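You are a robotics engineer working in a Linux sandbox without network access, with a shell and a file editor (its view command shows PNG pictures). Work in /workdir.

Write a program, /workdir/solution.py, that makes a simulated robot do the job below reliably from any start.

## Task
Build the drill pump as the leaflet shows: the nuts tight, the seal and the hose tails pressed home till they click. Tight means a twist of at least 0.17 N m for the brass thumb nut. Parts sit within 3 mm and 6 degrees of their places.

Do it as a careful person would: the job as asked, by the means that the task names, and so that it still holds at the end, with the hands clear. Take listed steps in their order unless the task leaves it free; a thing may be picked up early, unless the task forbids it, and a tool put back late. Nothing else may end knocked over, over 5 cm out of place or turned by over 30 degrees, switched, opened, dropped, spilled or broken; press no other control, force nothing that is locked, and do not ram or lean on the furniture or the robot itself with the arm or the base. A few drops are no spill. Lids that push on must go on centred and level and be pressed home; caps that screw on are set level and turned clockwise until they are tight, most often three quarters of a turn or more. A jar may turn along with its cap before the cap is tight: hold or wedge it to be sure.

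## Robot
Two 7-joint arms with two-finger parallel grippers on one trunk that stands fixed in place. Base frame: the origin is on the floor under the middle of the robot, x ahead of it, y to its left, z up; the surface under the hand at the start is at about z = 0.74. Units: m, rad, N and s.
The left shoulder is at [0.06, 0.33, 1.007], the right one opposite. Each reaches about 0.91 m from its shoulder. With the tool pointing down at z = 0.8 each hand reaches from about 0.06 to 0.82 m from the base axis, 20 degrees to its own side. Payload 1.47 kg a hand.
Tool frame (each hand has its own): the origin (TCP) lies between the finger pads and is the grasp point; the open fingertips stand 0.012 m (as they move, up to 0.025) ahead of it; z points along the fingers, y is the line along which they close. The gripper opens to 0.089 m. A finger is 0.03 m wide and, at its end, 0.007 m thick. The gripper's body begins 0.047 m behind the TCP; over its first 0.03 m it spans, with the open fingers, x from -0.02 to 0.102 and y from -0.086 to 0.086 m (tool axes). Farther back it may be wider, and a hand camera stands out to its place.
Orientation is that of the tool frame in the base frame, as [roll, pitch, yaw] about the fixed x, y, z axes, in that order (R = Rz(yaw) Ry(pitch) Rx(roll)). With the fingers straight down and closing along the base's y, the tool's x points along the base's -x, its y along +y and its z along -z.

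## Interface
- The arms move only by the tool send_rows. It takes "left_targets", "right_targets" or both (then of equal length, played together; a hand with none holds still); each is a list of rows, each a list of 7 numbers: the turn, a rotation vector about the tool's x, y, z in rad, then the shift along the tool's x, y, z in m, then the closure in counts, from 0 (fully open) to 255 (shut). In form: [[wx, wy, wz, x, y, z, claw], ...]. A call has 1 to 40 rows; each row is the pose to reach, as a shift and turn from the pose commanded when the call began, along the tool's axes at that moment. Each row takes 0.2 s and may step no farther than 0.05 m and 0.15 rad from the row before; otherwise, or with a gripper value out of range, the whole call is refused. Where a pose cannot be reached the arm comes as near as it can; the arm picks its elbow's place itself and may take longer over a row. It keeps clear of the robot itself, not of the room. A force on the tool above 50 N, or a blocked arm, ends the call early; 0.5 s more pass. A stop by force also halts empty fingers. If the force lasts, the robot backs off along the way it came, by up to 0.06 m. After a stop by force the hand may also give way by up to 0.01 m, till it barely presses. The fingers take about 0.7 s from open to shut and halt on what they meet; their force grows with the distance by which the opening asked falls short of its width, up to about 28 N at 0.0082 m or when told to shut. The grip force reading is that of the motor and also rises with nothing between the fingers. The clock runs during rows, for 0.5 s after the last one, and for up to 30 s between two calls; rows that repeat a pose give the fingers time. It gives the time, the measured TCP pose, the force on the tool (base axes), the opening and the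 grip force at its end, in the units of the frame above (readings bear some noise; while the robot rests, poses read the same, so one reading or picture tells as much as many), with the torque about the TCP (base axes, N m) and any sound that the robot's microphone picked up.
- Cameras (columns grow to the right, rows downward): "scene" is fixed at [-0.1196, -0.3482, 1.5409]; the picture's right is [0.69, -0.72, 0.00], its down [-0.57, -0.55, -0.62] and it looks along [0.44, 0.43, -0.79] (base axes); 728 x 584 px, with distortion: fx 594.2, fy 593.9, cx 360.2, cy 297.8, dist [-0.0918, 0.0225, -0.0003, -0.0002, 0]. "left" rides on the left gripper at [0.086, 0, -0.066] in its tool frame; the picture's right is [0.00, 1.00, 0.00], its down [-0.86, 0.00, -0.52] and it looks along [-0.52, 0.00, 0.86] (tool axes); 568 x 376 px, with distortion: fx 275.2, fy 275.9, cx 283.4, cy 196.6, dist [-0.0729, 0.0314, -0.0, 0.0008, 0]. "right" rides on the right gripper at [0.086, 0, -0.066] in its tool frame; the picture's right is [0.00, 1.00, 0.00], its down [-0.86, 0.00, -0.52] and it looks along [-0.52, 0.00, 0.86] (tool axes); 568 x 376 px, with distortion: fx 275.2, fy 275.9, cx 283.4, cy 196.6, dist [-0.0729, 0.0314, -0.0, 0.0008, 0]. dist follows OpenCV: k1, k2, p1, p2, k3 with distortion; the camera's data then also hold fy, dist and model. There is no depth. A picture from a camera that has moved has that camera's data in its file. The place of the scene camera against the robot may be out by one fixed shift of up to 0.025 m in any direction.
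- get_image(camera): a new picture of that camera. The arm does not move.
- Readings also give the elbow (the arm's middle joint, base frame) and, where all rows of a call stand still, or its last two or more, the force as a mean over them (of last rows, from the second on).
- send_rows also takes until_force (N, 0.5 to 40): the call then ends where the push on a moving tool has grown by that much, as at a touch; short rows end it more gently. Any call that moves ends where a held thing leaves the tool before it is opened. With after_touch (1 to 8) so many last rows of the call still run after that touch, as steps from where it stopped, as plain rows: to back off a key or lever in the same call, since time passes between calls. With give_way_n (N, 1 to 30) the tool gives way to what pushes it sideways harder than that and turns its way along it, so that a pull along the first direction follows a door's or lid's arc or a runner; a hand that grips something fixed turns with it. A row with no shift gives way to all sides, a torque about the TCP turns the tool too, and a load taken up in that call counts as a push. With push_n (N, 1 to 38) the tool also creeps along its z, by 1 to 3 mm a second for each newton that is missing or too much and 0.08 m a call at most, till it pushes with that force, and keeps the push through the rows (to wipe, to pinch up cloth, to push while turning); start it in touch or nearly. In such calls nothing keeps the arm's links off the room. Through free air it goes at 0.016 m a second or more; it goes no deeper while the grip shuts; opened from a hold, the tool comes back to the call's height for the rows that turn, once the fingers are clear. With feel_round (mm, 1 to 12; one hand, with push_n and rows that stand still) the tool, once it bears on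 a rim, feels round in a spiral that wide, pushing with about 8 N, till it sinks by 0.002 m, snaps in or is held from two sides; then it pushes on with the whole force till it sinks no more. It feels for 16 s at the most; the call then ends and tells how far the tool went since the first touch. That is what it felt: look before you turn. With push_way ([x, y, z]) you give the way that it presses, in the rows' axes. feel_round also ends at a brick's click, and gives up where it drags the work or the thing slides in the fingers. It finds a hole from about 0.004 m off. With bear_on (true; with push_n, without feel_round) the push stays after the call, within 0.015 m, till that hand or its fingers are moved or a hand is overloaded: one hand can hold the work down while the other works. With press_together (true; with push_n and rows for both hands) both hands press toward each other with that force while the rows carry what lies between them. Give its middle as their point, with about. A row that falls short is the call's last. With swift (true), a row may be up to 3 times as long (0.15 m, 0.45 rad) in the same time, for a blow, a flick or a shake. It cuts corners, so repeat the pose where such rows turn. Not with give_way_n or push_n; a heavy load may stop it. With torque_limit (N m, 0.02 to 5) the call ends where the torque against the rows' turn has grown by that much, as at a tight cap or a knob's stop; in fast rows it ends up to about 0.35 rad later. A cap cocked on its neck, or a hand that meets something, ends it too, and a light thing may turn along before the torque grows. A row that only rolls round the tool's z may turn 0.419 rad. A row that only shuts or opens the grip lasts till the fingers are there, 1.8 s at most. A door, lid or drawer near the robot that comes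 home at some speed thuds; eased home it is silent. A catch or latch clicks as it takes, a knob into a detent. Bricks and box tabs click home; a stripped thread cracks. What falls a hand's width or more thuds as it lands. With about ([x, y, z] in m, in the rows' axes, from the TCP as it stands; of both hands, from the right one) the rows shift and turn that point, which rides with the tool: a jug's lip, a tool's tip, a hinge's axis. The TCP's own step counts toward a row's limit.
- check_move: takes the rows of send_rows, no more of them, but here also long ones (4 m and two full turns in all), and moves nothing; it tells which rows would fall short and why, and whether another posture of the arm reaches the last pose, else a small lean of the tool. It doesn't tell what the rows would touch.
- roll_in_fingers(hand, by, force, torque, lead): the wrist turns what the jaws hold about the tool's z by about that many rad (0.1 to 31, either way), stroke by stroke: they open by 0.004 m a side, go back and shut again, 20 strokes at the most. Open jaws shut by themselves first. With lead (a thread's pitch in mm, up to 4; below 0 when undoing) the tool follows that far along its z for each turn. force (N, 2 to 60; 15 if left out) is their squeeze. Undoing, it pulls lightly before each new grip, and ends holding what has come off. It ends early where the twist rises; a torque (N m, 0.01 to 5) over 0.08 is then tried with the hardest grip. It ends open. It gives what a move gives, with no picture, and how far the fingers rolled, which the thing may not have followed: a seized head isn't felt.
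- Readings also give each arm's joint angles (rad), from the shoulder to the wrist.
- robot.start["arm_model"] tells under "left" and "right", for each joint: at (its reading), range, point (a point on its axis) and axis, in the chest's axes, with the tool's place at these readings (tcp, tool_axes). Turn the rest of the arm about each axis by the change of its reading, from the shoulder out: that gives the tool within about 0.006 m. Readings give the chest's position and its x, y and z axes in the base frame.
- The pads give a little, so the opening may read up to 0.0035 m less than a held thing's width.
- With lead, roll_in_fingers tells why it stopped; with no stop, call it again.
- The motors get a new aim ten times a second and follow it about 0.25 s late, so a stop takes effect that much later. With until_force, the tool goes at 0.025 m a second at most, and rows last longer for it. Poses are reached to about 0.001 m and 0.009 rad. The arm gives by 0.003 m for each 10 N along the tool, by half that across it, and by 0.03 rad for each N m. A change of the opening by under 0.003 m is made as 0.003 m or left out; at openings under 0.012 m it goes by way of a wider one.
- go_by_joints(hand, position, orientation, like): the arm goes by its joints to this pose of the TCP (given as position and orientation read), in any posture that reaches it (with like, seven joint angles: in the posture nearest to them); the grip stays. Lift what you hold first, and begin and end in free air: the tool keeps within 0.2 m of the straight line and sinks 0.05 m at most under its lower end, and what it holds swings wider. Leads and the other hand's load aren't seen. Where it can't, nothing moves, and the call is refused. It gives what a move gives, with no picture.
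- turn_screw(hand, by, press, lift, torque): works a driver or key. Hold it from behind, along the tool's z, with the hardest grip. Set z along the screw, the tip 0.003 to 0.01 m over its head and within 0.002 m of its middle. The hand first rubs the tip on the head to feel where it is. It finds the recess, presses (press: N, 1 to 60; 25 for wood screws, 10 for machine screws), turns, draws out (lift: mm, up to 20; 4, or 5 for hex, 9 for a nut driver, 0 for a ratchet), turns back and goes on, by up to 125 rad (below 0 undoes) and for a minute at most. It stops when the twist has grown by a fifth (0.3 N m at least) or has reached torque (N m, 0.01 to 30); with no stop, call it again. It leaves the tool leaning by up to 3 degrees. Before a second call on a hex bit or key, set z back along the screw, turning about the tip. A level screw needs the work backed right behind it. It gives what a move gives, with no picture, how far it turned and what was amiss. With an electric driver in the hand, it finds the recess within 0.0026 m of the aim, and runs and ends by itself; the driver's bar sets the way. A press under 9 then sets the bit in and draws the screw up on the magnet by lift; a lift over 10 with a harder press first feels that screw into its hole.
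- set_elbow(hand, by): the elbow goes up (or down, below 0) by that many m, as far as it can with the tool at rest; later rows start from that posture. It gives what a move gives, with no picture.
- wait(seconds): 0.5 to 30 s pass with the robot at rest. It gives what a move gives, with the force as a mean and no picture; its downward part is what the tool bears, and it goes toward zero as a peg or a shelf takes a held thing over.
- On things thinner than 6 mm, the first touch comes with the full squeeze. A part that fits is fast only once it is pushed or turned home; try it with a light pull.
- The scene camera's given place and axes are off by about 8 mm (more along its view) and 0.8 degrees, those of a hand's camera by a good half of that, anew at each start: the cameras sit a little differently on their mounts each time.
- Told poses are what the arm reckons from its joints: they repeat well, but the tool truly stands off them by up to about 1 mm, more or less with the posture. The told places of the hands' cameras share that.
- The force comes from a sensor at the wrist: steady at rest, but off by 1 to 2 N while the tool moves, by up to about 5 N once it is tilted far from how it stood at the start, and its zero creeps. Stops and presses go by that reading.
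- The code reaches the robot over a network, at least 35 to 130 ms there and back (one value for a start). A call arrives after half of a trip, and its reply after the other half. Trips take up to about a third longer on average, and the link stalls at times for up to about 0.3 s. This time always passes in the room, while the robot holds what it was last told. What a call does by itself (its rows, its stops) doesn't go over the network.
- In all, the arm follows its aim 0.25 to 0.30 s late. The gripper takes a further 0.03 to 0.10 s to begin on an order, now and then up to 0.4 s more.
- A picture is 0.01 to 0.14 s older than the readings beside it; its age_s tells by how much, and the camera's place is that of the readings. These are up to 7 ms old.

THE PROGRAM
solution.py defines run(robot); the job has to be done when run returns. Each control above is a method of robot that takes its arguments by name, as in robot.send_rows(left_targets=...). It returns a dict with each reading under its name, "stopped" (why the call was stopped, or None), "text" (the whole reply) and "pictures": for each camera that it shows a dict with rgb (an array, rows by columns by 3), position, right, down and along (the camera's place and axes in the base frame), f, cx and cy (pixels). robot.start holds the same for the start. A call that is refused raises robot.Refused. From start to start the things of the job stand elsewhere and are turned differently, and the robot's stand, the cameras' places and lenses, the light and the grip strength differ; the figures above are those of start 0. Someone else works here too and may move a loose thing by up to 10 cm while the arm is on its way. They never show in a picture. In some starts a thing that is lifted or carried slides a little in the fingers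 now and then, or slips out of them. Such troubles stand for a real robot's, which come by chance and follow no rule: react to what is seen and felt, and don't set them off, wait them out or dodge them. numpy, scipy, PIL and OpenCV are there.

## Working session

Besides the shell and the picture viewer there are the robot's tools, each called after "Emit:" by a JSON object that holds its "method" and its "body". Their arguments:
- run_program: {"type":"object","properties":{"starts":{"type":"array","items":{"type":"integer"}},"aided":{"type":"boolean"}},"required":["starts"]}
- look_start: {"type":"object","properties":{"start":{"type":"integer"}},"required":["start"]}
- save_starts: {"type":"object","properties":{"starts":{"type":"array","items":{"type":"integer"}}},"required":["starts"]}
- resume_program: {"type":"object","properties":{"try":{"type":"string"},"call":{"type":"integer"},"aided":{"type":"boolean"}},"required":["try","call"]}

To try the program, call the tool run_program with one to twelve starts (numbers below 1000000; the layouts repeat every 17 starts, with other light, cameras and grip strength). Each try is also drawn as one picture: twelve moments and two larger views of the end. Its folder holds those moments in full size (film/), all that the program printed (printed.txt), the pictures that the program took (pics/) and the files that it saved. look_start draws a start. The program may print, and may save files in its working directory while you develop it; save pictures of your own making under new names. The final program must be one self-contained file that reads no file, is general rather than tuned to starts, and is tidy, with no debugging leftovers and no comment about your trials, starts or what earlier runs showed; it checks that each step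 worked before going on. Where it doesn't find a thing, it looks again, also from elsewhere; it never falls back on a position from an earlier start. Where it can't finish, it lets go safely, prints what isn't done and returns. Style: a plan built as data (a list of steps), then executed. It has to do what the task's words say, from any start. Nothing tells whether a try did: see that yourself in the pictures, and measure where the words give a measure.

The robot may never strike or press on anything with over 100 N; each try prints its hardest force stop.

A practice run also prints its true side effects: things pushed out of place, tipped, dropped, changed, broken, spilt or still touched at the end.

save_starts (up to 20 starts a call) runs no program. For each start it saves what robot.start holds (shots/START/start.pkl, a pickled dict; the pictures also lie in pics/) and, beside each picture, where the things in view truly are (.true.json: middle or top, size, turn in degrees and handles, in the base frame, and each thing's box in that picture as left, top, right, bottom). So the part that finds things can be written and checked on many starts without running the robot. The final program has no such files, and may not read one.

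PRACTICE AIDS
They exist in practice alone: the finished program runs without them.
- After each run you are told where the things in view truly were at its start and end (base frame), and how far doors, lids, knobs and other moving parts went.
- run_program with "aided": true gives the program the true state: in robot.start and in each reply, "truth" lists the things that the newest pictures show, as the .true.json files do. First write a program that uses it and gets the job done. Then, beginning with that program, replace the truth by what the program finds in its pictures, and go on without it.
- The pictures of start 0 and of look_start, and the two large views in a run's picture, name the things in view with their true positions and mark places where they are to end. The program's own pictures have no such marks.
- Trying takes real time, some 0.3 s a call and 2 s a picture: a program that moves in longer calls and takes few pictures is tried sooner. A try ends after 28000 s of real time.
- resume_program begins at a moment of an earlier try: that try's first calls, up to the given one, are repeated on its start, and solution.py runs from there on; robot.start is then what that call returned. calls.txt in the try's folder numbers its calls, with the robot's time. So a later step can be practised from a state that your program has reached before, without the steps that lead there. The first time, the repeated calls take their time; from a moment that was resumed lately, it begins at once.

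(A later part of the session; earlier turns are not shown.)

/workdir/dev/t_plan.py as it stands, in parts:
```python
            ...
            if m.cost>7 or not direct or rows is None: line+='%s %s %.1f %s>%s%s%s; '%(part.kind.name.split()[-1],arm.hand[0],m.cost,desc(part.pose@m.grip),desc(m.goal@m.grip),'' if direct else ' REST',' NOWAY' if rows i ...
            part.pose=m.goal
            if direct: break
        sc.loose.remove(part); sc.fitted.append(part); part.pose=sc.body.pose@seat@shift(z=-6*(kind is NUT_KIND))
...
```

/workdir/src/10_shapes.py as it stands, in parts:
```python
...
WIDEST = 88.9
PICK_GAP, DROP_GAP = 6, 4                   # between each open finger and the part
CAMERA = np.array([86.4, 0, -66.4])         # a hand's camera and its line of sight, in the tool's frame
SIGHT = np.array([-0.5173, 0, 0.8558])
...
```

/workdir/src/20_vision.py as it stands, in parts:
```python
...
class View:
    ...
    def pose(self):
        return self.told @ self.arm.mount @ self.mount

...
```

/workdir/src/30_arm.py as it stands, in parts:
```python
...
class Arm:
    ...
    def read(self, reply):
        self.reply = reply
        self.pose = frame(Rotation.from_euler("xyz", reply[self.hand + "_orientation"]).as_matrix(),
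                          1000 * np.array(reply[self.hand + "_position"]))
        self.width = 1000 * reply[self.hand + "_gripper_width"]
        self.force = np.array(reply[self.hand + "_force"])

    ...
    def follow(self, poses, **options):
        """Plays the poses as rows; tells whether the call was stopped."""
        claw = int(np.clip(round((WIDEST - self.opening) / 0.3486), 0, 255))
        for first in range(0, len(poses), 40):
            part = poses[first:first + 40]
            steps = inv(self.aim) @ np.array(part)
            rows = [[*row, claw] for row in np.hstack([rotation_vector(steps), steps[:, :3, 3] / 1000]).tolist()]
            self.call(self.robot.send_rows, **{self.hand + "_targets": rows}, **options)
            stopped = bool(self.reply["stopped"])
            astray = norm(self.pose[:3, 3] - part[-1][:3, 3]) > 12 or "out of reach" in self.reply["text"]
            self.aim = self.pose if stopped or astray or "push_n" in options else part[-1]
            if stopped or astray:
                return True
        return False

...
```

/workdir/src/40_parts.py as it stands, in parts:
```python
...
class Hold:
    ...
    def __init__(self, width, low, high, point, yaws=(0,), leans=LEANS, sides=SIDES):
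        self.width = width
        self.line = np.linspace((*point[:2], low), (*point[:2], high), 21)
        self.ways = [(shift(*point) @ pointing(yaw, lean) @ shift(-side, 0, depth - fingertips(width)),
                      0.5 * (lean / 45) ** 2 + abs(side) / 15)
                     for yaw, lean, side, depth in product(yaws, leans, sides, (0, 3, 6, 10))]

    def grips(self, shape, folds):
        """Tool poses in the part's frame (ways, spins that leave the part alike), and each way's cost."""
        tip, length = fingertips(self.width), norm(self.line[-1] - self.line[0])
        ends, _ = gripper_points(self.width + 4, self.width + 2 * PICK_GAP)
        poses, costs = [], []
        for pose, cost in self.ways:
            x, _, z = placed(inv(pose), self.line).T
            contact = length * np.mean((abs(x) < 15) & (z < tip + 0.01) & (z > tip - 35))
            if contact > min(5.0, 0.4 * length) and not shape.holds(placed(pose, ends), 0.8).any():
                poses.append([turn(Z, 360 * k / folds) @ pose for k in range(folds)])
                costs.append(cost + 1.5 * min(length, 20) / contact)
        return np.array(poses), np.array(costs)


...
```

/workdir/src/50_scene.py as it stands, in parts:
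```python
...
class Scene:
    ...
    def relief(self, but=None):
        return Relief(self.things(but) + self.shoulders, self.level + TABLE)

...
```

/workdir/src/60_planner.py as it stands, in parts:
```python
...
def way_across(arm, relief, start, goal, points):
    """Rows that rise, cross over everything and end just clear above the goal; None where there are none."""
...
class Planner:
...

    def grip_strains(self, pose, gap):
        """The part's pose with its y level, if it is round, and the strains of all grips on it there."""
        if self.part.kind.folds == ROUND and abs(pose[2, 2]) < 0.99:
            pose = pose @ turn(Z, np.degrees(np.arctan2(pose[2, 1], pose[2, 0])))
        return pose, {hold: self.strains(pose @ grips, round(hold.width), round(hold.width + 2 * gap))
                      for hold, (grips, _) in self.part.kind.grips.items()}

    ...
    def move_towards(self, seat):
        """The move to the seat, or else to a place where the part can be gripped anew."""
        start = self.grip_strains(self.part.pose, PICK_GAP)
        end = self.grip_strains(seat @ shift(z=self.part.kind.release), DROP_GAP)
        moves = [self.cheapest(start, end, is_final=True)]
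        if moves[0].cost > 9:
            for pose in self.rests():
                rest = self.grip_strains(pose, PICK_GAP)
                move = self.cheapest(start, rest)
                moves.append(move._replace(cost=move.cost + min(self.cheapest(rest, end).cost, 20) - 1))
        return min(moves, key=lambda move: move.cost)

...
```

```bash
cd /workdir && python - <<'E'
s=open('src/60_planner.py').read()
s=s.replace("def grip_strains(self, pose, gap):","def grip_strains(self, pose):").replace("round(hold.width + 2 * gap))","round(hold.opening))").replace(", PICK_GAP)",")").replace(", DROP_GAP)",")")
open('src/60_planner.py','w').write(s)
s=open('src/10_shapes.py').read()
s=s.replace("PICK_GAP, DROP_GAP = 6, 4                   # between each open finger and the part\n","")
open('src/10_shapes.py','w').write(s)
s=open('src/40_parts.py').read()
s=s.replace("self.width = width","self.width, self.opening = width, width + 8.5").replace("self.width + 2 * PICK_GAP)","self.opening)")
open('src/40_parts.py','w').write(s)
s=open('dev/t_plan.py').read()
s=s.replace("            part.pose=m.goal\n","""            if rows is None and os.environ.get('DBG'):
                print(part.kind.name,arm.hand,np.round(part.middle),np.round(m.goal[:3,3])); A=arm_strain
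                def arm_strain(*a):
                    st,an=A(*a); print(np.round(a[1][0,2,3]),np.round(st[::3],1),'\\n',np.round(an[::3,[4,5,6]].T,1)); return st,an
                way_across(arm,sc.relief(but=part),part.pose@m.grip,m.goal@m.grip,pts); arm_strain=A
            part.pose=m.goal
""")
open('dev/t_plan.py','w').write(s)
E
export OMP_NUM_THREADS=1 DBG=1; python dev/t_plan.py 19 24 > /tmp/a 2>&1 & python dev/t_plan.py 27 34 >/tmp/b 2>&1; wait; cat /tmp/a /tmp/b
```

```text
rotor [(216, 4)]; cover [(56, 3)]; gasket [(8, 3)]; seal [(321, 24)]; hose tail [(188, 24)]; thumb nut [(376, 24)]; vane [(130, 2)]; [1256, 1134]
cover right [497. 226. 763.] [426.  70. 797.]
890.0 [inf 0.4 0.4 0.4 0.4 0.4 0.4] 
 [[ 0.  -0.  -0.  -0.  -0.  -0.  -0. ]
 [ 1.5  1.3  1.2  1.1  1.1  1.   1. ]
 [-1.1 -1.1 -1.2 -1.2 -1.2 -1.2 -1.3]]
890.0 [inf 0.7 0.6 0.5 0.5 0.5 0.4 0.4 0.4 0.4 0.4 0.4 0.4 0.4 0.4 0.4 0.4 0.4
 0.4 0.4 0.4 0.4 0.4 0.4 0.4 0.4 0.5 0.6 0.7 0.9 1.2 2.  4.  inf inf 3.
 1.5 1.  0.8 0.6 0.5 0.4 0.4 0.4 0.4 0.4 0.4 0.4 0.4] 
 [[ 0.   0.   0.   0.   0.  -0.  -0.  -0.  -0.  -0.  -0.  -0.  -0.  -0.
  -0.  -0.  -0.  -0.  -0.  -0.  -0.  -0.  -0.  -0.  -0.  -0.  -0.  -0.
  -0.  -0.  -0.  -0.  -0.  -0.  -0.  -0.  -0.  -0.  -0.  -0.  -0.  -0.
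  -0.  -0.  -0.  -0.  -0.  -0.  -0. ]
 [ 1.5  1.5  1.4  1.4  1.4  1.4  1.3  1.3  1.3  1.3  1.3  1.3  1.2  1.2
   1.2  1.2  1.2  1.2  1.2  1.2  1.2  1.1  1.1  1.1  1.1  1.1  1.1  1.1
   1.1  1.1  1.1  1.1  1.1  1.   1.   1.   1.   1.   1.   1.   1.   1.
   1.   1.   1.   1.   1.   1.   1. ]
 [-1.1 -1.  -0.9 -0.7 -0.6 -0.5 -0.4 -0.2 -0.1  0.   0.2  0.3  0.4  0.5
   0.7  0.8  0.9  1.1  1.2  1.3  1.4  1.6  1.7  1.8  2.   2.1  2.2  2.3
   2.5  2.6  2.7  2.8  3.   3.1 -3.1 -2.9 -2.8 -2.7 -2.5 -2.4 -2.3 -2.2
  -2.  -1.9 -1.8 -1.6 -1.5 -1.4 -1.3]]
seal right [339. 334. 759.] [426.  70. 813.]
880.0 [inf 0.6 0.5 0.4 0.4 0.4 0.4 0.4 0.4 0.4 0.4 0.4 0.4 0.4 0.4 0.4 0.4 0.4
 0.4 0.4 0.4 0.4 0.4 0.4] 
 [[ 0.   0.   0.  -0.  -0.  -0.  -0.  -0.  -0.  -0.  -0.  -0.  -0.  -0.
  -0.  -0.  -0.  -0.  -0.  -0.  -0.  -0.  -0.  -0. ]
 [ 1.5  1.4  1.3  1.3  1.3  1.2  1.2  1.2  1.2  1.1  1.1  1.1  1.1  1.1
   1.   1.   1.   1.   1.   1.   1.   1.   0.9  0.9]
 [ 1.9  1.8  1.7  1.5  1.4  1.3  1.1  1.   0.9  0.7  0.6  0.4  0.3  0.2
   0.  -0.1 -0.3 -0.4 -0.5 -0.7 -0.8 -1.  -1.1 -1.2]]
880.0 [inf 0.6 0.5 0.5 0.6 0.8 1.  1.4 2.3 4.  inf inf 3.6 1.8 1.2 0.9 0.7 0.6
 0.5 0.4 0.4 0.4 0.4 0.4 0.4 0.4 0.4 0.4] 
 [[ 0.   0.   0.  -0.  -0.  -0.  -0.  -0.  -0.  -0.  -0.  -0.  -0.  -0.
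  -0.  -0.  -0.  -0.  -0.  -0.  -0.  -0.  -0.  -0.  -0.  -0.  -0.  -0. ]
 [ 1.5  1.4  1.4  1.3  1.3  1.3  1.2  1.2  1.2  1.2  1.1  1.1  1.1  1.1
   1.1  1.1  1.   1.   1.   1.   1.   1.   1.   1.   1.   1.   0.9  0.9]
 [ 1.9  2.1  2.2  2.3  2.4  2.5  2.6  2.8  2.9  3.   3.1 -3.1 -2.9 -2.8
  -2.7 -2.6 -2.5 -2.4 -2.3 -2.1 -2.  -1.9 -1.8 -1.7 -1.6 -1.5 -1.4 -1.2]]
2 vane r 7.9 t0/r0>t0/r0; vane r 7.1 t0/r0>t0/r0; vane r 7.2 t0/r0>t0/r0; vane r 24.5 t0/r0>t0/r0 REST; vane r 22.7 t0/r0>t0/r0 REST; vane r 22.7 t0/r0>t0/r0 REST; cover r 3.2 t0/r0>t0/r0 NOWAY; nut l 7.1 t44/r0>t45/r0; seal r 6.4 t0/r0>t0/r0 NOWAY; tail r 7.2 t44/r0>t45/r0; tail l 14.5 t15/r15>t0/r0 REST;  25s
seal right [285. 309. 756.] [475.  21. 812.]
881.0 [inf 1.3 1.1 0.9 0.7 0.5 0.4 0.4 0.4 0.4 0.4 0.4 0.4 0.4 0.4 0.4 0.4 0.4
 0.4 0.4 0.4 0.4] 
 [[-0.2 -0.2 -0.2 -0.2 -0.2 -0.3 -0.3 -0.3 -0.3 -0.3 -0.4 -0.4 -0.4 -0.4
  -0.4 -0.5 -0.5 -0.5 -0.5 -0.6 -0.6 -0.6]
 [ 1.2  1.2  1.2  1.2  1.2  1.2  1.1  1.1  1.1  1.1  1.1  1.1  1.1  1.1
   1.1  1.1  1.1  1.1  1.1  1.1  1.1  1.1]
 [-0.5 -0.4 -0.3 -0.2 -0.   0.1  0.2  0.3  0.4  0.6  0.7  0.8  0.9  1.1
   1.2  1.3  1.4  1.5  1.7  1.8  1.9  2. ]]
882.0 [inf 1.3 1.2 1.  0.9 0.8 0.6 0.5 0.4 0.4 0.4 0.4 0.4 0.5 0.6 0.7 0.9 1.2
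 1.9 4.  inf inf 3.  1.5 1.  0.8 0.6 0.5 0.4 0.4] 
 [[-0.2 -0.2 -0.2 -0.2 -0.2 -0.2 -0.2 -0.3 -0.3 -0.3 -0.3 -0.3 -0.3 -0.3
  -0.4 -0.4 -0.4 -0.4 -0.4 -0.4 -0.4 -0.5 -0.5 -0.5 -0.5 -0.5 -0.5 -0.6
  -0.6 -0.6]
 [ 1.2  1.2  1.2  1.2  1.2  1.2  1.2  1.2  1.2  1.1  1.1  1.1  1.1  1.1
   1.1  1.1  1.1  1.1  1.1  1.1  1.1  1.1  1.1  1.1  1.1  1.1  1.1  1.1
   1.1  1.1]
 [-0.5 -0.7 -0.8 -0.9 -1.  -1.2 -1.3 -1.4 -1.6 -1.7 -1.8 -1.9 -2.1 -2.2
  -2.3 -2.5 -2.6 -2.7 -2.8 -3.  -3.1  3.1  2.9  2.8  2.7  2.5  2.4  2.3
   2.2  2. ]]
7 vane l 7.5 t0/r0>t0/r0; vane l 7.7 t0/r0>t0/r0; vane r 7.9 t0/r0>t0/r0; vane r 8.1 t0/r0>t0/r0; seal r 7.3 t10/r9>t30/r0 NOWAY; tail r 7.0 t43/r0>t45/r0;  17s
rotor [(216, 4)]; cover [(56, 3)]; gasket [(8, 3)]; seal [(321, 24)]; hose tail [(188, 24)]; thumb nut [(376, 24)]; vane [(130, 2)]; [1256, 1134]
thumb nut left [519. 135. 765.] [452. -70. 809.]
882.0 [0.6 0.6 0.5 0.8 0.7 0.6 0.6 0.5 0.5 0.5 0.5 0.4 0.4 0.4 0.4 0.4 0.4 0.4] 
 [[ 1.8  1.9  1.9 -0.6  0.7 -1.4 -1.3 -1.2 -1.1 -1.1 -1.  -1.  -0.9 -0.9
  -0.8 -0.8 -0.8 -0.8]
 [ 0.3  0.2  0.  -0.3 -0.2  0.   0.1  0.3  0.4  0.5  0.6  0.7  0.8  0.9
   1.   1.1  1.2  1.3]
 [-2.1 -2.2 -2.3 -0.1 -1.2  0.5  0.4  0.2  0.1  0.  -0.1 -0.2 -0.3 -0.4
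  -0.6 -0.7 -0.8 -0.9]]
884.0 [0.6 0.6 0.6 0.6 0.5 0.7 0.7 0.8 0.8 inf 0.6 0.6 0.7 1.  1.3 2.3 4.  inf
 inf 2.6 1.4 1.  0.7 0.6 0.5 0.4 0.4 0.4 0.4 0.4 0.4 0.4 0.4 0.4 0.4 0.4] 
 [[ 1.8  1.8  1.8  1.9  1.9 -1.  -0.7 -0.3  0.6  1.8 -1.4 -1.3 -1.3 -1.2
  -1.2 -1.1 -1.1 -1.1 -1.1 -1.  -1.  -1.  -1.  -0.9 -0.9 -0.9 -0.9 -0.9
  -0.9 -0.8 -0.8 -0.8 -0.8 -0.8 -0.8 -0.8]
 [ 0.3  0.2  0.2  0.1  0.  -0.3 -0.3 -0.2 -0.2 -0.2  0.   0.1  0.1  0.2
   0.2  0.3  0.3  0.4  0.5  0.5  0.6  0.6  0.7  0.7  0.8  0.8  0.9  0.9
   1.   1.   1.1  1.1  1.2  1.2  1.3  1.4]
 [-2.1 -1.9 -1.8 -1.7 -1.6  1.1  1.1  0.9  0.3 -0.6  2.3  2.4  2.5  2.6
   2.8  2.9  3.   3.1 -3.  -2.9 -2.8 -2.6 -2.5 -2.4 -2.3 -2.1 -2.  -1.9
  -1.8 -1.6 -1.5 -1.4 -1.3 -1.2 -1.  -0.9]]
10 vane l 7.4 t0/r0>t0/r0; vane l 7.5 t0/r0>t0/r0; vane l 7.7 t0/r0>t0/r0; vane r 9.0 t0/r0>t0/r0; nut l 10.7 t1/r0>t0/r0 REST; nut l 6.0 t45/r0>t45/r0 NOWAY; tail r 8.1 t29/r0>t60/r0;  31s
thumb nut left [469. 185. 765.] [402. -20. 810.]
885.0 [0.9 0.8 0.8 0.8 1.  0.9 0.8 0.7 0.7 0.6 0.5 0.5 0.4 0.4 0.4 0.4 0.4] 
 [[ 1.7  1.8  1.8  1.6 -0.9 -1.  -1.  -0.9 -0.9 -0.9 -0.8 -0.8 -0.7 -0.7
  -0.7 -0.7 -0.6]
 [ 0.3  0.2  0.  -0.1 -0.1  0.1  0.2  0.4  0.5  0.6  0.8  0.9  1.   1.1
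   1.2  1.4  1.5]
 [-2.1 -2.1 -2.2 -2.   0.1  0.2  0.1  0.1  0.  -0.1 -0.1 -0.2 -0.3 -0.4
  -0.5 -0.6 -0.7]]
885.0 [0.9 0.9 0.8 0.8 0.8 0.8 0.8 0.8 1.4 1.1 1.  0.9 0.9 0.9 0.8 1.  1.7 4.
 inf inf 2.8 1.4 1.  0.7 0.6 0.5 0.4 0.4 0.4 0.4 0.4 0.4 0.4 0.4 0.4 0.4
 0.4 0.4] 
 [[ 1.7  1.7  1.8  1.8  1.8  1.8  1.7  1.6  0.6 -0.8 -1.  -1.  -1.  -1.
  -1.  -1.  -1.  -0.9 -0.9 -0.9 -0.9 -0.9 -0.8 -0.8 -0.8 -0.8 -0.8 -0.8
  -0.7 -0.7 -0.7 -0.7 -0.7 -0.7 -0.7 -0.6 -0.6 -0.6]
 [ 0.3  0.3  0.2  0.1  0.1  0.  -0.  -0.1 -0.1 -0.1 -0.   0.   0.1  0.2
   0.2  0.3  0.4  0.4  0.5  0.5  0.6  0.6  0.7  0.8  0.8  0.9  0.9  1.
   1.   1.1  1.1  1.2  1.2  1.3  1.3  1.4  1.4  1.5]
 [-2.1 -1.9 -1.8 -1.6 -1.5 -1.3 -1.1 -0.8  0.3  1.6  1.9  2.   2.2  2.4
   2.5  2.7  2.8  3.   3.1 -3.  -2.9 -2.8 -2.6 -2.5 -2.4 -2.2 -2.1 -2.
  -1.9 -1.7 -1.6 -1.5 -1.3 -1.2 -1.1 -1.  -0.9 -0.7]]
hose tail left [541. -75. 765.] [424.  96. 784.]
876.0 [inf inf 0.9 1.3 2.4 inf inf 4.  1.7 1.  0.8 0.6 0.5 0.4 0.4 0.4 0.4 0.4
 0.4 0.4 0.4 0.4 0.4 0.4 0.4] 
 [[ 0.4  0.4  0.4  0.4  0.4  0.4  0.5  0.5  0.5  0.5  0.5  0.5  0.5  0.5
   0.6  0.6  0.6  0.6  0.6  0.6  0.6  0.6  0.6  0.6  0.6]
 [ 2.   1.8  1.8  1.8  1.7  1.7  1.7  1.7  1.7  1.7  1.7  1.7  1.7  1.7
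   1.7  1.7  1.7  1.7  1.7  1.7  1.7  1.7  1.7  1.7  1.8]
 [-2.3 -2.4 -2.6 -2.7 -2.9 -3.   3.1  3.   2.8  2.7  2.5  2.4  2.2  2.1
   2.   1.8  1.7  1.5  1.4  1.2  1.1  1.   0.8  0.7  0.5]]
888.0 [inf inf 0.8 0.6 0.5 0.4 0.4 0.4 0.4 0.4 0.4 0.4 0.4 0.4 0.4 0.4 0.4 0.4
 0.4 0.4 0.4 0.4 0.4 0.4 0.4 0.4 0.4] 
 [[ 0.4  0.4  0.4  0.4  0.4  0.4  0.4  0.5  0.5  0.5  0.5  0.5  0.5  0.5
   0.5  0.6  0.6  0.6  0.6  0.6  0.6  0.6  0.6  0.6  0.6  0.6  0.6]
 [ 1.9  1.8  1.9  1.8  1.8  1.7  1.7  1.7  1.7  1.7  1.7  1.7  1.7  1.7
   1.7  1.7  1.7  1.7  1.7  1.7  1.7  1.7  1.7  1.7  1.8  1.8  1.8]
 [-2.3 -2.2 -2.  -2.  -1.9 -1.8 -1.7 -1.5 -1.4 -1.3 -1.2 -1.1 -1.  -0.9
  -0.8 -0.7 -0.6 -0.4 -0.3 -0.2 -0.1 -0.   0.1  0.2  0.3  0.4  0.6]]
0 vane r 8.0 t0/r0>t0/r0; vane r 7.2 t0/r0>t0/r0; vane r 7.3 t0/r0>t0/r0; vane r 8.1 t0/r0>t0/r0; nut r 9.4 t1/r0>t0/r0 REST; nut l 15.3 t15/r15>t0/r0 REST; nut l 6.0 t45/r0>t45/r0 NOWAY; tail l 7.5 t29/r0>t60/r0 NOWAY; tail l 8.0 t29/r0>t60/r0;  47s
```

```bash
cd /workdir && wc -l src/*.py dev/*.py && cat src/00_head.py src/10_shapes.py
```

```text
   78 src/00_head.py
  219 src/10_shapes.py
  243 src/20_vision.py
  122 src/30_arm.py
   70 src/40_parts.py
  187 src/50_scene.py
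  154 src/60_planner.py
   42 dev/collect.py
   32 dev/data.py
   22 dev/probe.py
   10 dev/t_b.py
   13 dev/t_cal.py
   17 dev/t_cal2.py
   22 dev/t_col.py
   13 dev/t_fail.py
   25 dev/t_find.py
    7 dev/t_ik.py
   19 dev/t_ortho.py
   24 dev/t_plan.py
   14 dev/t_probe.py
   19 dev/t_probe2.py
   14 dev/t_scene.py
   15 dev/t_show.py
 1381 total
"""Builds the drill pump: rotor, vanes, gasket, cover, nuts, seal, hose tails.

Lengths are in mm, poses are 4 x 4 matrices in the base frame.  Things are found
by fitting the outlines of their models to the pictures of the hand cameras.
"""
from collections import namedtuple
from functools import cached_property, lru_cache
from itertools import islice, product

import cv2
import numpy as np
from numpy.linalg import inv, norm
from scipy import ndimage
from scipy.spatial.transform import Rotation

X, Y, Z = np.eye(3)


class Trouble(Exception):
    """Something did not work, but may at another try."""


# ---------------------------------------------------------------- poses

def frame(rotation=np.eye(3), position=(0, 0, 0)):
    pose = np.eye(4)
    pose[:3, :3], pose[:3, 3] = rotation, position
    return pose


def shift(x=0.0, y=0.0, z=0.0):
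    return frame(position=(x, y, z))


def rotation_by(vector):
    return Rotation.from_rotvec(vector).as_matrix()


def rotation_vector(matrix):
    return Rotation.from_matrix(matrix[..., :3, :3]).as_rotvec()


def turn(axis, degrees):
    return frame(rotation_by(axis * np.radians(degrees)))


def squared_up(matrix):
    """The rotation nearest to a matrix of rounded readings."""
    return Rotation.from_matrix(np.array(matrix)).as_matrix()


def placed(pose, points):
    """Points of a pose's own frame in the outer frame; takes a stack of poses too."""
    return points @ np.swapaxes(pose[..., :3, :3], -1, -2) + pose[..., None, :3, 3]


def unit(vectors):
    return vectors / (norm(vectors, axis=-1, keepdims=True) + 1e-12)


def polar(radius, degrees):
    return radius * np.cos(np.radians(degrees)), radius * np.sin(np.radians(degrees))


def angle_between(a, b):
    return np.degrees(np.arccos(np.clip(np.sum(a * b, axis=-1), -1, 1)))


def swing(a, b):
    """The shortest rotation vector that takes direction a to direction b."""
    return unit(np.cross(a, b)) * np.radians(angle_between(a, b))


def pointing(yaw, lean=0.0):
    """The tool pointing down, its camera towards the robot at yaw 0 and lowered by a lean above 0."""
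    return turn(Z, yaw) @ turn(Y, 180 - lean)


# ---------------------------------------------------------------- shapes

Solid = namedtuple("Solid", "centre half is_round bore bore_at bevel")


def post(radius, z0, z1, at=(0, 0), bore=0.0, bore_at=None, bevel=0.0):
    return Solid((*at, (z0 + z1) / 2), (radius, radius, (z1 - z0) / 2), True, bore, bore_at or at, bevel)


def block(x0, x1, y0, y1, z0, z1, bore=0.0, bore_at=None, bevel=0.0):
    """A box; its bevel rounds the upright corners."""
    centre = ((x0 + x1) / 2, (y0 + y1) / 2, (z0 + z1) / 2)
    return Solid(centre, (abs(x1 - x0) / 2, abs(y1 - y0) / 2, abs(z1 - z0) / 2), False, bore,
                 bore_at or centre[:2], bevel)


def ring(radius, z, at=(0, 0)):
    """Points of a level circle, each followed by its direction."""
    count = int(max(12, min(2.5 * radius, 30 + radius)))
    c, s = polar(1.0, (np.arange(count) + 0.5) * 360 / count)
    return np.stack([at[0] + radius * c, at[1] + radius * s, z + 0 * c, -s, c, 0 * c], 1)


def stretch(a, b, trim=0.0):
    """Points of a straight edge, each followed by its direction."""
    a, way = np.array(a, float), np.subtract(b, a)
    length = norm(way) - 2 * trim
    count = int(max(1, min(length / 2.5, 15 + length / 15)))
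    along = trim + length * (np.arange(count) + 0.5) / count
    return np.hstack([a + along[:, None] * unit(way), np.tile(unit(way), (count, 1))])


def solid_edges(solid):
    (x, y, z), (a, b, c) = solid.centre, solid.half
    corners = [(x - a, y - b), (x + a, y - b), (x + a, y + b), (x - a, y + b)]
    edges = []
    for level in (z - c, z + c):
        if solid.is_round:
            edges.append(ring(a - solid.bevel, level, (x, y)))
        else:
            edges += [stretch((*p, level), (*q, level), solid.bevel)
                      for p, q in zip(corners, corners[1:] + corners[:1])]
        if solid.bore:
            edges.append(ring(solid.bore, level, solid.bore_at))
    if not solid.is_round and not solid.bevel and c > 4:
        edges += [stretch((*p, z - c), (*p, z + c)) for p in corners]
    edges = np.vstack(edges)
    return edges[norm(edges[:, :2] - solid.bore_at, axis=1) > solid.bore - 0.1]


def solid_corners(solid):
    """Points whose hull is the solid."""
    if solid.is_round:
        outline = np.transpose(polar(1.0, np.arange(0, 360, 15)))
    else:
        outline = list(product((-1, 1), repeat=2))
    return np.array([(*p, z) for p in outline for z in (-1, 1)]) * solid.half + solid.centre


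def solid_core(solid):
    """Points well inside the solid's material."""
    if solid.is_round:
        return ring((solid.half[0] + solid.bore) / 2, solid.centre[2], solid.centre[:2])[::2, :3]
    return np.array(list(product((-0.6, 0, 0.6), repeat=3))) * solid.half + solid.centre


def skin(solids, spacing):
    """Points all over the solids' faces."""
    points = []
    for solid in solids:
        grid = np.array(list(product(*[np.linspace(-1, 1, 2 + int(2 * half / spacing)) for half in solid.half])))
        grid = grid[abs(grid).max(1) == 1]
        if solid.is_round:
            grid[:, :2] /= np.maximum(1, norm(grid[:, :2], axis=1, keepdims=True))
        points.append(grid * solid.half + solid.centre)
    return np.vstack(points)


def slab_span(start, way, half):
    """Where rays enter and leave the space between two faces."""
    way = np.where(abs(way) < 1e-9, 1e-9, way)
    return -start / way - half / abs(way), -start / way + half / abs(way)


def circle_span(start, way, radius):
    """Where rays enter and leave an upright cylinder; a miss leaves before it enters."""
    speed = np.sum(way ** 2, -1) + 1e-12
    middle = -np.sum(start * way, -1) / speed
    square = middle ** 2 - (np.sum(start ** 2, -1) - radius ** 2) / speed
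    half = np.sign(square) * np.sqrt(abs(square))
    return middle - half, middle + half


class Shape:
    """Cylinders and boxes along z, with the edges that a picture of them shows."""

    def __init__(self, solids, marks=()):
        self.solids = solids
        self.centre, self.half, self.is_round, self.bore, self.bore_at, _ = map(np.array, zip(*solids))
        self.hulls = [solid_corners(solid) for solid in solids]
        self.corners = np.vstack(self.hulls)
        self.middle = (self.corners.min(0) + self.corners.max(0)) / 2
        self.radius = norm(self.corners - self.middle, axis=1).max()
        self.core = np.vstack([solid_core(solid) for solid in solids])
        edges = [solid_edges(solid) for solid in solids]
        self.edges = np.vstack([own[~np.delete(self.holds(own[:, :3], 0.3), k, 1).any(1)]
                                for k, own in enumerate(edges)] + list(marks))

    def holds(self, points, margin):
        """For each point and each solid: whether the point lies within the margin of it."""
        local = points[..., None, :] - self.centre
        inside = (abs(local) < self.half + margin).all(-1)
        inside &= ~self.is_round | (norm(local[..., :2], axis=-1) < self.half[:, 0] + margin)
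        return inside & (norm(points[..., None, :2] - self.bore_at, axis=-1) > self.bore - max(margin, 1e-6))

    def outline(self, eye):
        """The edges, and the flanks of the cylinders as seen from the eye."""
        flanks = []
        for (x, y, z), (radius, _, height) in zip(self.centre[self.is_round], self.half[self.is_round]):
            distance = np.hypot(eye[0] - x, eye[1] - y)
            if height > 2 and distance > 1.3 * radius:
                bearing = np.degrees(np.arctan2(eye[1] - y, eye[0] - x))
                for side in (-1, 1):
                    dx, dy = polar(radius, bearing + side * np.degrees(np.arccos(radius / distance)))
                    flanks.append(stretch((x + dx, y + dy, z - height), (x + dx, y + dy, z + height), 0.7))
        return np.vstack([self.edges] + flanks)

    def hides(self, eye, points, margin):
        """Whether the shape, grown by the margin, stands between the eye and each point."""
        start, way = eye - self.centre, (points - eye)[:, None]
        enter, leave = slab_span(start, way, self.half + margin)
        first, last = circle_span(start[:, :2], way[..., :2], self.half[:, 0] + margin)
        enter = np.maximum(enter.max(-1), np.where(self.is_round, first, 0).clip(0))
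        leave = np.minimum(leave.min(-1), np.where(self.is_round, last, 1).clip(None, 1))
        first, last = circle_span(eye[:2] - self.bore_at, way[..., :2], self.bore - margin)
        return ((enter < leave) & ~((self.bore > 0) & (first <= enter) & (leave <= last))).any(1)


STUDS = [polar(46, bearing) for bearing in (0, 120, 240)]
PORTS = [(0, 76), (0, -76)]
RACK = [shift(-100, y) for y in (115, 160, 205, 250)]        # the slots of the vanes' rack, on the board
TABLE = -12.0                       # the table's top, from the board's

BODY = Shape([block(-58, 60, -95, 95, 0, 5.3, bevel=11), post(43, 5.3, 14, bore=5.2),
              post(43, 14, 40, bore=32, bore_at=(-3, 0))]
             + [post(11, 5.3, 40, at) for at in STUDS] + [post(3, 40, 64, at, bevel=1) for at in STUDS]
             + [post(15, 5.3, 40, at, bore=7.15) for at in PORTS]
             + [block(-15, 15, y / 2, y, 5.3, 40, bore=7.15, bore_at=(0, y), bevel=0.1) for _, y in PORTS],
             [ring(3.4, 5.3, at) for at in product((-44, 46), (-80, 80))])
BOARD = Shape([block(-165, 165, -290, 290, TABLE, 0, bevel=8), block(-41, 11, 124, 176, 0, 12, bore=5.2, bevel=3),
               block(-120, -80, 95, 270, 0, 9, bevel=3)]
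              + [block(-48, -12, y - 18, y + 18, 0, 14, bore=7.75, bevel=3) for y in (-150, -230)]
              + [block(30, 140, y - 4, y + 4, 0, 10, bevel=1) for y in (-185, -225)])
ROTOR = Shape([post(5, 0, 7, bevel=1), post(28, 7, 33), post(5, 33, 79, bevel=1.3)],
              [stretch(*placed(turn(Z, bearing), np.array([(10, y, 33), (27, y, 33)])))
               for bearing in (0, 90, 180, 270) for y in (-3.3, 3.3)])
VANE = Shape([block(-9, 9, -2.5, 2.5, 0, 24)])
GASKET = Shape([post(43, 0, 3, bore=35)] + [post(11, 0, 3, at, bore=3.5) for at in STUDS])
COVER = Shape([post(43, 0, 7, bore=5.85), post(13.5, 7, 22, bore=5.85)]
              + [post(11, 0, 7, at, bore=3.5) for at in STUDS])
NUT = Shape([post(7, 0, 7, bore=3.3, bevel=0.3), post(11.8, 7, 18, bore=3.3, bevel=0.3)])
SEAL = Shape([post(17.2, 0, 7, bore=13.5), post(17.2, 7, 13, bore=6.1)])
TAIL = Shape([post(7, 0, 12, bore=4, bevel=0.7), post(12.3, 12, 25, bore=4, bevel=0.5),
              post(6.8, 25, 50, bore=4, bevel=1.2)])

# The room beyond the board's ends and back that is left to the tub, the shirts and the leaning leaflets.
SURROUNDINGS = Shape([block(-92, 280, 323, 600, TABLE, 74), block(-70, 280, 350, 600, TABLE, 135),
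                      block(-175, 280, -600, -318, TABLE, 60)]
                     + [block(275 + 0.36 * z, 700, -600, 600, TABLE, z + 50) for z in range(0, 250, 50)])
SHOULDER = Shape([post(100, -400, 400)])

HAND = [block(-22, 22, -52, 52, -77, -47), block(-37, 37, -52, 52, -150, -77), block(-55, -37, -30, 30, -118, -80),
        block(66, 108, -21, 21, -100, -58), block(37, 87, -15, 15, -125, -85), post(45, -210, -150)]
WIDEST = 88.9
CAMERA = np.array([86.4, 0, -66.4])         # a hand's camera and its line of sight, in the tool's frame
SIGHT = np.array([-0.5173, 0, 0.8558])


def fingertips(opening):
    """How far the fingertips stand ahead of the TCP."""
    return np.sqrt(55 ** 2 - (opening / 2 - 9) ** 2) - 30.04


@lru_cache(maxsize=None)
def fingers(opening):
    tip, face = fingertips(opening), opening / 2
    links = [(15, 0, 7, 0, 39), (13, 0, 13, 10, 52), (7, 8, 30, 45, 68), (7, 25, 50, 60, 85)]
    return Shape([block(-x, x, side * (face + y0), side * (face + y1), tip - z1, tip - z0)
                  for x, y0, y1, z0, z1 in links for side in (-1, 1)])


@lru_cache(maxsize=None)
def gripper_points(narrow, wide):
    """Close-set points on the fingers' ends and wide-set ones on the rest, between two openings."""
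    both = fingers(narrow).solids, fingers(wide).solids
    return (skin([solid for solids in both for solid in solids[:4]], 5.5),
            skin([solid for solids in both for solid in solids[4:]] + HAND, 13))


class Thing:
    """A shape at a pose."""

    def __init__(self, shape, pose):
        self.shape, self.pose = shape, pose

    @property
    def middle(self):
        return placed(self.pose, self.shape.middle[None])[0]

    def hides(self, eye, points, margin):
        local = placed(inv(self.pose), np.vstack([eye, points]))
        rays, towards = unit(local[1:] - local[0]), self.shape.middle - local[0]
        near = norm(np.cross(rays, towards), axis=1) < self.shape.radius + margin
        hidden = np.zeros(len(points), bool)
        if near.any():
            hidden[near] = self.shape.hides(local[0], local[1:][near], margin)
        return hidden
```

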